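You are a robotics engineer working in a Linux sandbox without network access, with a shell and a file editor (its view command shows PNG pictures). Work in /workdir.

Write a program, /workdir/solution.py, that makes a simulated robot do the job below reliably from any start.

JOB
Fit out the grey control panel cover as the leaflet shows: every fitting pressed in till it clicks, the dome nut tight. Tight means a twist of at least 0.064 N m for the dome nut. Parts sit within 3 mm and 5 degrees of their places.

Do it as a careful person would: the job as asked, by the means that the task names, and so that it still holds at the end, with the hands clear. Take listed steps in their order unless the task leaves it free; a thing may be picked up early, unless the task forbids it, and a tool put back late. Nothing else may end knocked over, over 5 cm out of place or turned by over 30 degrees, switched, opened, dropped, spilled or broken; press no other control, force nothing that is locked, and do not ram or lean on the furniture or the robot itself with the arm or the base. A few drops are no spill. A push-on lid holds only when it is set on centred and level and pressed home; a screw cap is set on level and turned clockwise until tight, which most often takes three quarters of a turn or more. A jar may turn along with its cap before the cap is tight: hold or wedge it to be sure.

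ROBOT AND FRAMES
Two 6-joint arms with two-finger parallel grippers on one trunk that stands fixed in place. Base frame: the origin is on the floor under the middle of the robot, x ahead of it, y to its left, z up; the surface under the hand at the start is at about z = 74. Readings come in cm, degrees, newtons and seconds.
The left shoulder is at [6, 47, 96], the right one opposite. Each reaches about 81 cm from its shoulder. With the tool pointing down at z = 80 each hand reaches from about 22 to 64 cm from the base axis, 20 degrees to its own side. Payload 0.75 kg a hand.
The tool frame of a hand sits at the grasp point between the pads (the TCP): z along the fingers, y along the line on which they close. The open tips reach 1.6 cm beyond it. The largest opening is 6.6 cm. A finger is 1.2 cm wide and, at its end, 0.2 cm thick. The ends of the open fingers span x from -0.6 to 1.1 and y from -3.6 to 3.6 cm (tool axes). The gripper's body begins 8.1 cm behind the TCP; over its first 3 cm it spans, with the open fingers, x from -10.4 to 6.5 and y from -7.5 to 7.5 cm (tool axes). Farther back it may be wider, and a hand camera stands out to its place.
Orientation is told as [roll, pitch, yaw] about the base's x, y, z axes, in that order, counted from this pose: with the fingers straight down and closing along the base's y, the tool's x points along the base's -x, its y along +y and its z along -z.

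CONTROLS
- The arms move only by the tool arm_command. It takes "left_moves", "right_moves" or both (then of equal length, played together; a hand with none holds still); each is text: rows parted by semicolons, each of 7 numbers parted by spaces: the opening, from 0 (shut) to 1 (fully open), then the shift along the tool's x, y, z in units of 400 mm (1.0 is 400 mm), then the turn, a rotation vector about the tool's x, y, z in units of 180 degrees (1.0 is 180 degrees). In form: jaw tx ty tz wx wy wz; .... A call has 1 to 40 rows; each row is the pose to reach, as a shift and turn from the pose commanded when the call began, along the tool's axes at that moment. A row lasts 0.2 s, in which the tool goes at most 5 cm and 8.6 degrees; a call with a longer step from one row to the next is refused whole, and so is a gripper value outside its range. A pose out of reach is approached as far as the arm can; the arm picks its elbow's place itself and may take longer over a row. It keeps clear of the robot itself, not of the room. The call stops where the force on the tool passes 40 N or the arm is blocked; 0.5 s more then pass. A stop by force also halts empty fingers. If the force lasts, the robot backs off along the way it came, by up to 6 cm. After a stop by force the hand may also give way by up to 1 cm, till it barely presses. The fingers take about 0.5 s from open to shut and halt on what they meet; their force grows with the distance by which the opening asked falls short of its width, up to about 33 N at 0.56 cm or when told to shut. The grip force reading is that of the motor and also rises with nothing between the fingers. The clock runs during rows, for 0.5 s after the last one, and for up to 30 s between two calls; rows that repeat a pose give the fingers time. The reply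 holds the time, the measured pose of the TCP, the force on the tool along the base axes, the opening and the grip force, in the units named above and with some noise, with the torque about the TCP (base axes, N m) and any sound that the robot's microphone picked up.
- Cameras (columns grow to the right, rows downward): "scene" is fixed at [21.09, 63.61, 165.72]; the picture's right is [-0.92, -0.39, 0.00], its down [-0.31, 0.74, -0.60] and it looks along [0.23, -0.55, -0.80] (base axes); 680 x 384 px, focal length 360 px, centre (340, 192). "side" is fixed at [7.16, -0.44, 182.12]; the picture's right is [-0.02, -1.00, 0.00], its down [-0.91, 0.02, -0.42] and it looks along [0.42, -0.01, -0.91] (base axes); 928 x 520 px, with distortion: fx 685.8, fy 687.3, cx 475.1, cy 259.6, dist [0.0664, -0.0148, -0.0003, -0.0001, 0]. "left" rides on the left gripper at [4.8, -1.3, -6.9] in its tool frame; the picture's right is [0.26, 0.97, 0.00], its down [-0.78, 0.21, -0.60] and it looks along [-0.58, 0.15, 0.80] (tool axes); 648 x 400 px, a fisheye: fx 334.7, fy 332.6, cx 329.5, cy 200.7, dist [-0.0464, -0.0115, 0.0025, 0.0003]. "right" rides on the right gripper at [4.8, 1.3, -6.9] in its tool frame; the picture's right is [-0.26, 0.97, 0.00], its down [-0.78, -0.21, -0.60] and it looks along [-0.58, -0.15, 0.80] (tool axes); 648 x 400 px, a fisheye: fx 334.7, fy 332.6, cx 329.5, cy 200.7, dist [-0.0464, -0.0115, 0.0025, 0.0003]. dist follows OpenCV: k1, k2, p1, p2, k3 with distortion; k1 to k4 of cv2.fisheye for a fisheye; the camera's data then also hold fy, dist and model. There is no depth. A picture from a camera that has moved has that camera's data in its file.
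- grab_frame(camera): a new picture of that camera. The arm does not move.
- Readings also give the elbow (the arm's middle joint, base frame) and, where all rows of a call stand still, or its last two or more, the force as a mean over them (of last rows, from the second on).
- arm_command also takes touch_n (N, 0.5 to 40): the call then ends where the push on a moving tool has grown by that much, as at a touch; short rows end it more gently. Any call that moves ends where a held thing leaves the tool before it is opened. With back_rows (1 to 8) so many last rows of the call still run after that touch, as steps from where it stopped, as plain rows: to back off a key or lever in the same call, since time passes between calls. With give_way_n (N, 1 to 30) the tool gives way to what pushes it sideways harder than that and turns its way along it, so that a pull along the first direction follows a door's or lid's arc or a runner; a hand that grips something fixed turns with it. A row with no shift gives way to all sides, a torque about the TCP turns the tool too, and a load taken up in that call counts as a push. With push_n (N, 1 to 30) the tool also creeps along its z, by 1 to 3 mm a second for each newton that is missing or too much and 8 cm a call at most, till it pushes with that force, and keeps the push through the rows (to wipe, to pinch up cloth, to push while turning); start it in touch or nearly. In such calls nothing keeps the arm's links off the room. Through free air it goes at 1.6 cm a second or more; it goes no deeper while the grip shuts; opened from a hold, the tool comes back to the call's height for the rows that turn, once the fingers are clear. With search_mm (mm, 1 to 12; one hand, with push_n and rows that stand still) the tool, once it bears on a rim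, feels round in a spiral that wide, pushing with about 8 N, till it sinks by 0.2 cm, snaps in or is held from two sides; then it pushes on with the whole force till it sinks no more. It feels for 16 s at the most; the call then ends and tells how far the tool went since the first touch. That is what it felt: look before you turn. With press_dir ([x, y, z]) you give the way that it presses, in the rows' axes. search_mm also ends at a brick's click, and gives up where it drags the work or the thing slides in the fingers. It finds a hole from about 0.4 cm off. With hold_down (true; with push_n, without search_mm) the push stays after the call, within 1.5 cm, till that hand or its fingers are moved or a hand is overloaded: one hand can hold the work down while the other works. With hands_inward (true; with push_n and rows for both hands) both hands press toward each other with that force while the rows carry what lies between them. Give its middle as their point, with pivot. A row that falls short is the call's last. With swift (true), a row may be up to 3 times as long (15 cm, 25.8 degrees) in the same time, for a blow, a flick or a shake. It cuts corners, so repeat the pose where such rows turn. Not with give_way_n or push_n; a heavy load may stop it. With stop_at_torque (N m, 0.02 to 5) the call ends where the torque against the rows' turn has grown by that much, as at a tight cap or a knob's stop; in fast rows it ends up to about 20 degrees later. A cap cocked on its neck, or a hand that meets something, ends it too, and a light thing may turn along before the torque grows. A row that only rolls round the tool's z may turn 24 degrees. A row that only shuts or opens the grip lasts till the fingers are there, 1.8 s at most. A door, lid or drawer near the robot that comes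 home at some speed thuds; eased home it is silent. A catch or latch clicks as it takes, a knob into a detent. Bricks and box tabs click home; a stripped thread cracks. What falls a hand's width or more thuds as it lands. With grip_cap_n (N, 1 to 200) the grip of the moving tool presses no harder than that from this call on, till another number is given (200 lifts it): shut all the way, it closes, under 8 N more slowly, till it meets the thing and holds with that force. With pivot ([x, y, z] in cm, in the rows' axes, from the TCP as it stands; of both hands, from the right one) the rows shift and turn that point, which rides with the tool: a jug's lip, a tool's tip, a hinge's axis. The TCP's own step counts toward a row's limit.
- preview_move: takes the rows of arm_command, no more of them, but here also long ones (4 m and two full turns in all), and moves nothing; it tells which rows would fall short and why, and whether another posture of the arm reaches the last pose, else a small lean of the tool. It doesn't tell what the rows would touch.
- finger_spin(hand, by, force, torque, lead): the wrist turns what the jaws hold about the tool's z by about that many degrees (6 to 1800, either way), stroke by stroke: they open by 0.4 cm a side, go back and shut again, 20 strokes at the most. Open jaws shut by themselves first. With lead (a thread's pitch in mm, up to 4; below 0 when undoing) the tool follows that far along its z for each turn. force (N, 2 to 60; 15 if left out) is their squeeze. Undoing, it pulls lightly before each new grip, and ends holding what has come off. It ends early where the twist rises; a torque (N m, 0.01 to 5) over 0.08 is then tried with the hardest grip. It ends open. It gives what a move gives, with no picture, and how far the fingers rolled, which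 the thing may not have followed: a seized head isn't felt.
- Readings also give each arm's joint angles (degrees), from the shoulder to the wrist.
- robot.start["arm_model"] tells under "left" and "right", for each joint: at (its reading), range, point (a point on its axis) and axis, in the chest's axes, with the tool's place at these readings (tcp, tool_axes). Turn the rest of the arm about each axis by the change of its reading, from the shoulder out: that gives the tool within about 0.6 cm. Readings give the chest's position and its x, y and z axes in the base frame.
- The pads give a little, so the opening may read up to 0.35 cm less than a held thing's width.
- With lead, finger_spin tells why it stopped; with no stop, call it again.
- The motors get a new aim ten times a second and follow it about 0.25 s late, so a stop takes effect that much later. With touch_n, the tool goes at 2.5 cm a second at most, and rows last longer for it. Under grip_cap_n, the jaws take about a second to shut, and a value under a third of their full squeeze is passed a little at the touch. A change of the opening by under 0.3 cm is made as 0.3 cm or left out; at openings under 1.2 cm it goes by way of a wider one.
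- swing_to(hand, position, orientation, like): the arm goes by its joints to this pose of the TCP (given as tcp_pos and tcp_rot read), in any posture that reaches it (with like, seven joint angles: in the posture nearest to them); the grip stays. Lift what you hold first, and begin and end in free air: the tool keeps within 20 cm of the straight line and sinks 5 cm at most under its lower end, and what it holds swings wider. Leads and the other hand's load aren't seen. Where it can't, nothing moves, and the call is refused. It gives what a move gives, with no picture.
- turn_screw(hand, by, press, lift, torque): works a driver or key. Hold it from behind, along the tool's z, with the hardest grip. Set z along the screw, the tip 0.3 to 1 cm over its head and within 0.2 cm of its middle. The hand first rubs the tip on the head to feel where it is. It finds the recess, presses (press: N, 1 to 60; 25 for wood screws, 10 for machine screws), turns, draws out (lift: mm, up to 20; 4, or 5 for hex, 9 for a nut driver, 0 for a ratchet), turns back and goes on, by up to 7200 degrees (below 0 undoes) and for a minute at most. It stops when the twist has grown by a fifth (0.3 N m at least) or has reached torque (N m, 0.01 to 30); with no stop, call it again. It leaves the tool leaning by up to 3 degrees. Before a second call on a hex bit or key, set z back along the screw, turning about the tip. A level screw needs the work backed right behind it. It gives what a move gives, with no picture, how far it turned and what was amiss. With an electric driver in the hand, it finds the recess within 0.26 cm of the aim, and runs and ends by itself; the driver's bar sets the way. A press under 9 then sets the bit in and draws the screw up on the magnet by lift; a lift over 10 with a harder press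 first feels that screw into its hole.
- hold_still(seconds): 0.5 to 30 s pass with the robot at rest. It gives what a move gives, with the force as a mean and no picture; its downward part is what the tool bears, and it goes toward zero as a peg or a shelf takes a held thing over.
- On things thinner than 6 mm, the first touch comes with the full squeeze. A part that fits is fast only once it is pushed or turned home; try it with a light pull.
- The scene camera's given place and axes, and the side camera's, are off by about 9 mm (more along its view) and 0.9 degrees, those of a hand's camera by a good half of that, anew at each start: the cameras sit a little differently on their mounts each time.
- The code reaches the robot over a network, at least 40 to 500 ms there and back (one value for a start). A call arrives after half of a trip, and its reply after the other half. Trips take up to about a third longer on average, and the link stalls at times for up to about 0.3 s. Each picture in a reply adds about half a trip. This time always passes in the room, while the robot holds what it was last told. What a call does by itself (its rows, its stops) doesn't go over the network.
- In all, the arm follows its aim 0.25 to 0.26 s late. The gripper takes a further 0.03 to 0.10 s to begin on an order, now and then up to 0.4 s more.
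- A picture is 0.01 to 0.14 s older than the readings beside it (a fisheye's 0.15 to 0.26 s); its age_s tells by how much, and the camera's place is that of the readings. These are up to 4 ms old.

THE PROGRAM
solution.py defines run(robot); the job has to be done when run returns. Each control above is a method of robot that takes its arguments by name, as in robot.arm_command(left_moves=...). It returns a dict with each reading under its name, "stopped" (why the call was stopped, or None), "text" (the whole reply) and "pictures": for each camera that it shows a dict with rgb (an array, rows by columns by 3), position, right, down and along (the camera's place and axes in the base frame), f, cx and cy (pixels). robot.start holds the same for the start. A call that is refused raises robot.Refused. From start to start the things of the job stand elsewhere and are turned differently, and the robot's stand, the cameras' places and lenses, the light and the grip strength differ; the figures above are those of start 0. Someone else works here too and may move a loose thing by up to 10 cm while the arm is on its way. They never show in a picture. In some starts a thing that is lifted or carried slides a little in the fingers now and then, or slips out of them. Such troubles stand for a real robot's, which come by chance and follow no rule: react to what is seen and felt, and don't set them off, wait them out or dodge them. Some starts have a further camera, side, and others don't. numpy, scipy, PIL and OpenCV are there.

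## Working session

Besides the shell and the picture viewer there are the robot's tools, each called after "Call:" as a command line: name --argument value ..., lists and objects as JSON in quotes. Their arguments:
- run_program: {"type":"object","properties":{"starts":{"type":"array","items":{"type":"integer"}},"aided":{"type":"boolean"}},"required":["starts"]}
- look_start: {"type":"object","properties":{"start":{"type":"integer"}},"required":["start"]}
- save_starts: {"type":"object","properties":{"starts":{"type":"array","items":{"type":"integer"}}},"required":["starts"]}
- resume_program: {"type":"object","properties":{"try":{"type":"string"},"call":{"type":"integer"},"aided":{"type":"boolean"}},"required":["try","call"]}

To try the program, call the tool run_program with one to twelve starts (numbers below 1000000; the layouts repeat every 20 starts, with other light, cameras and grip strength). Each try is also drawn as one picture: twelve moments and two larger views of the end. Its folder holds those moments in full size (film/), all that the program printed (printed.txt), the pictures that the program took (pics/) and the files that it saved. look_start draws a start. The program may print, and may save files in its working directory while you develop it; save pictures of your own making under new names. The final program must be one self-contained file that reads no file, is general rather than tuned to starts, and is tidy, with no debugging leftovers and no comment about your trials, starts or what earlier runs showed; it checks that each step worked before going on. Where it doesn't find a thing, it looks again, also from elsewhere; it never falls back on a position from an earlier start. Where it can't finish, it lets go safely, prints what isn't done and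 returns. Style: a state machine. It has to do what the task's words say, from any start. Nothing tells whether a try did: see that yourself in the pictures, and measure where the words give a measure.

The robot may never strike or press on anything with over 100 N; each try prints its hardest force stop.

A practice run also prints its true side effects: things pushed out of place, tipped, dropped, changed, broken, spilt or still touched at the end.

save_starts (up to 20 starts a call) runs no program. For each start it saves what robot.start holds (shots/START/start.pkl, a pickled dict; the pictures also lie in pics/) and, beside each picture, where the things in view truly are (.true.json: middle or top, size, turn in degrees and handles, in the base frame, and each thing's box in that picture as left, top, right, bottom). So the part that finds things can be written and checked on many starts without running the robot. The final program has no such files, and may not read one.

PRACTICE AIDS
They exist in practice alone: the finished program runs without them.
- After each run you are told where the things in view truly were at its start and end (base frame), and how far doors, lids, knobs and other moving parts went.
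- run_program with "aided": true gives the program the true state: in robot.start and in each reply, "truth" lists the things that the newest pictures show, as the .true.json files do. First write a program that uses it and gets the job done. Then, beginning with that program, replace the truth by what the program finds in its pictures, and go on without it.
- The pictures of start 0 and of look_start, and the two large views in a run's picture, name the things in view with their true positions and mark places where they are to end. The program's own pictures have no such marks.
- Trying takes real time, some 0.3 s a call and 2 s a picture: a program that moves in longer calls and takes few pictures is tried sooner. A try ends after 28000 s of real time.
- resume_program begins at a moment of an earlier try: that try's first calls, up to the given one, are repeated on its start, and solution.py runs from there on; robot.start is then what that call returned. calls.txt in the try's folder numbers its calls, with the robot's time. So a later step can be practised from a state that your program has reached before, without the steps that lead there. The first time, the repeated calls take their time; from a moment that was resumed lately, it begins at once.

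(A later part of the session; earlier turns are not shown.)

View /workdir/v/end1.png

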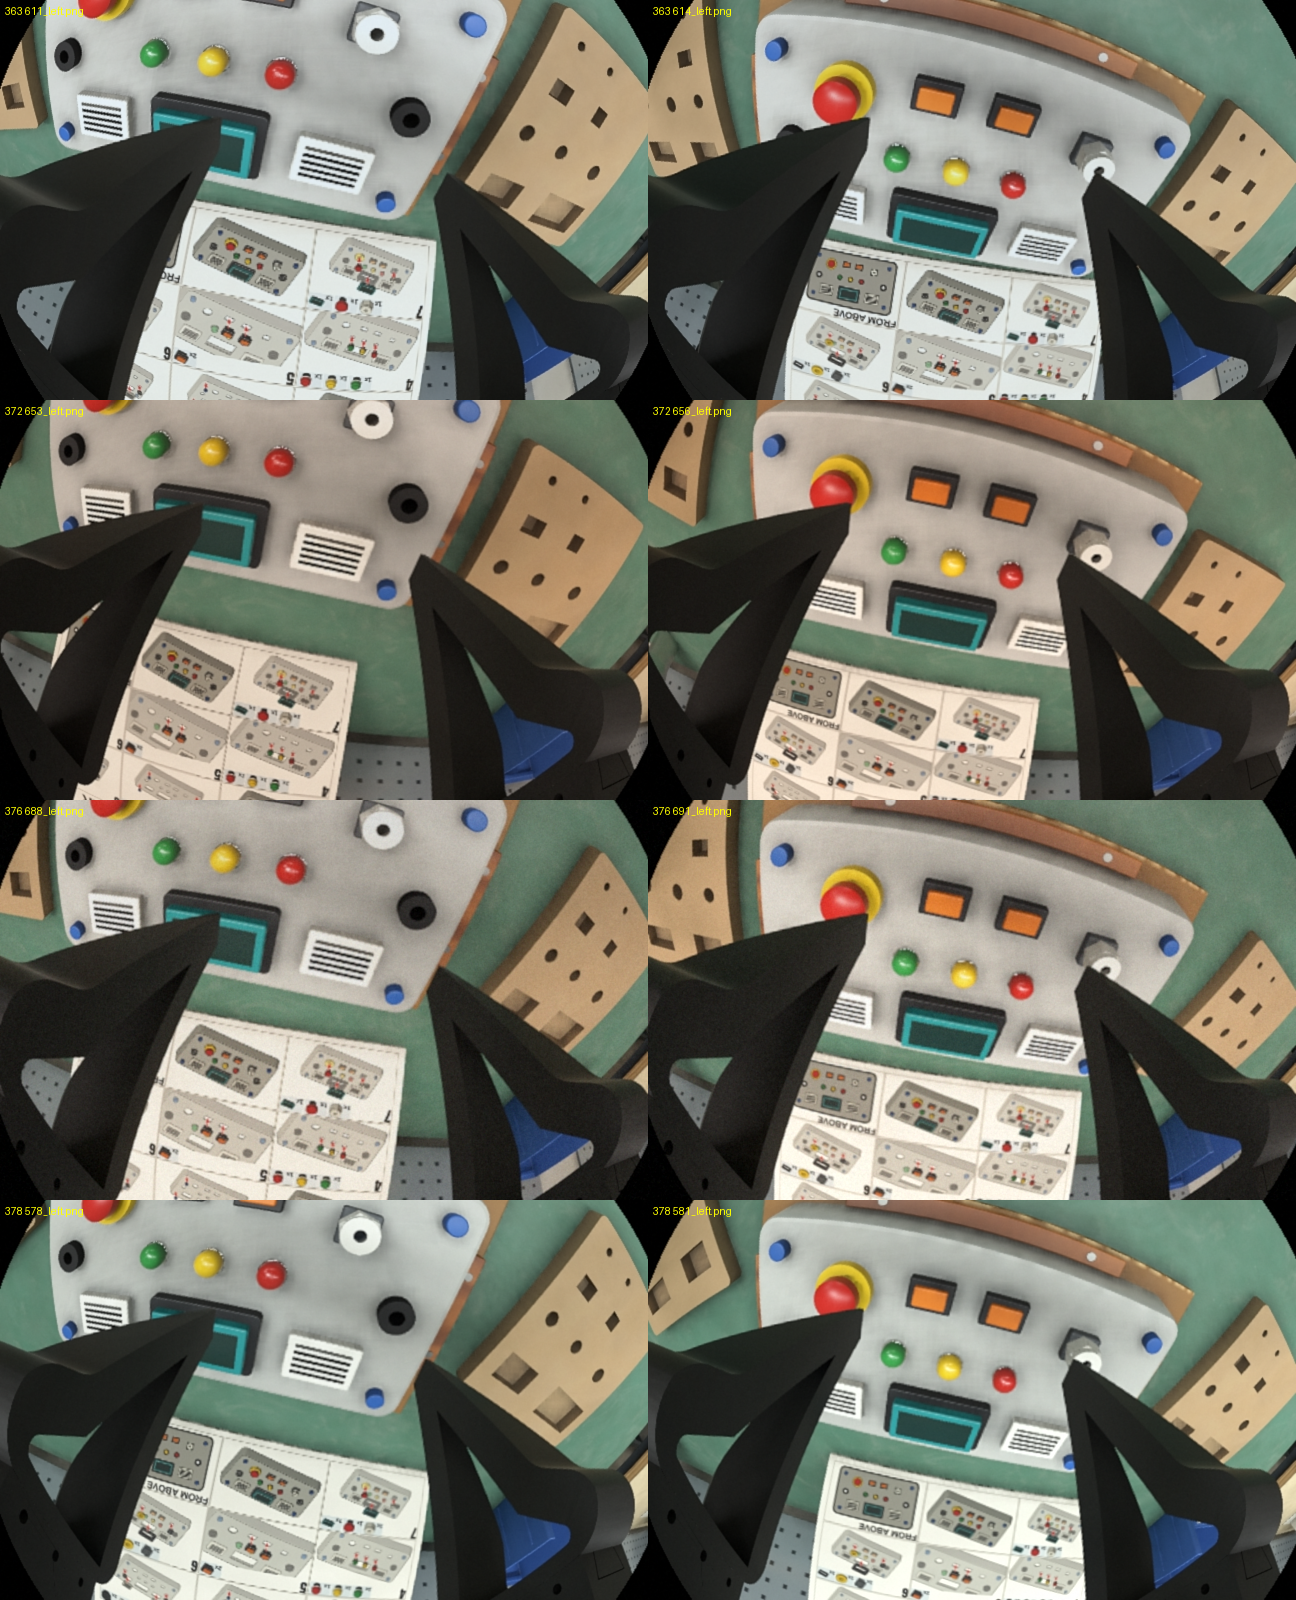

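View /workdir/v/end2.png

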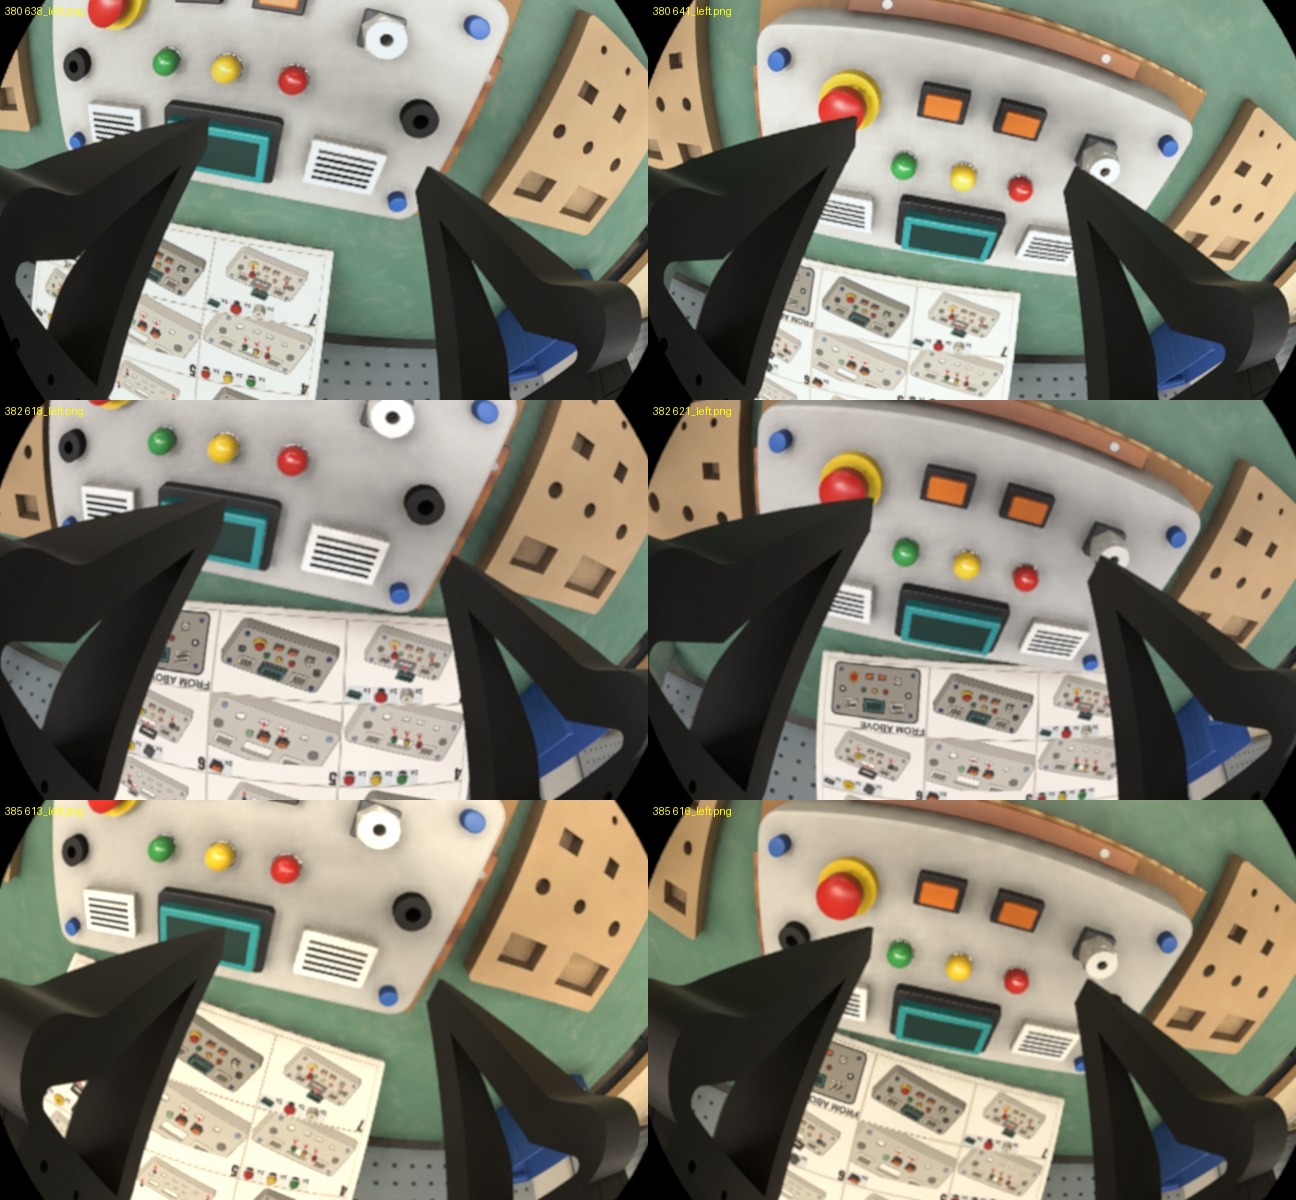

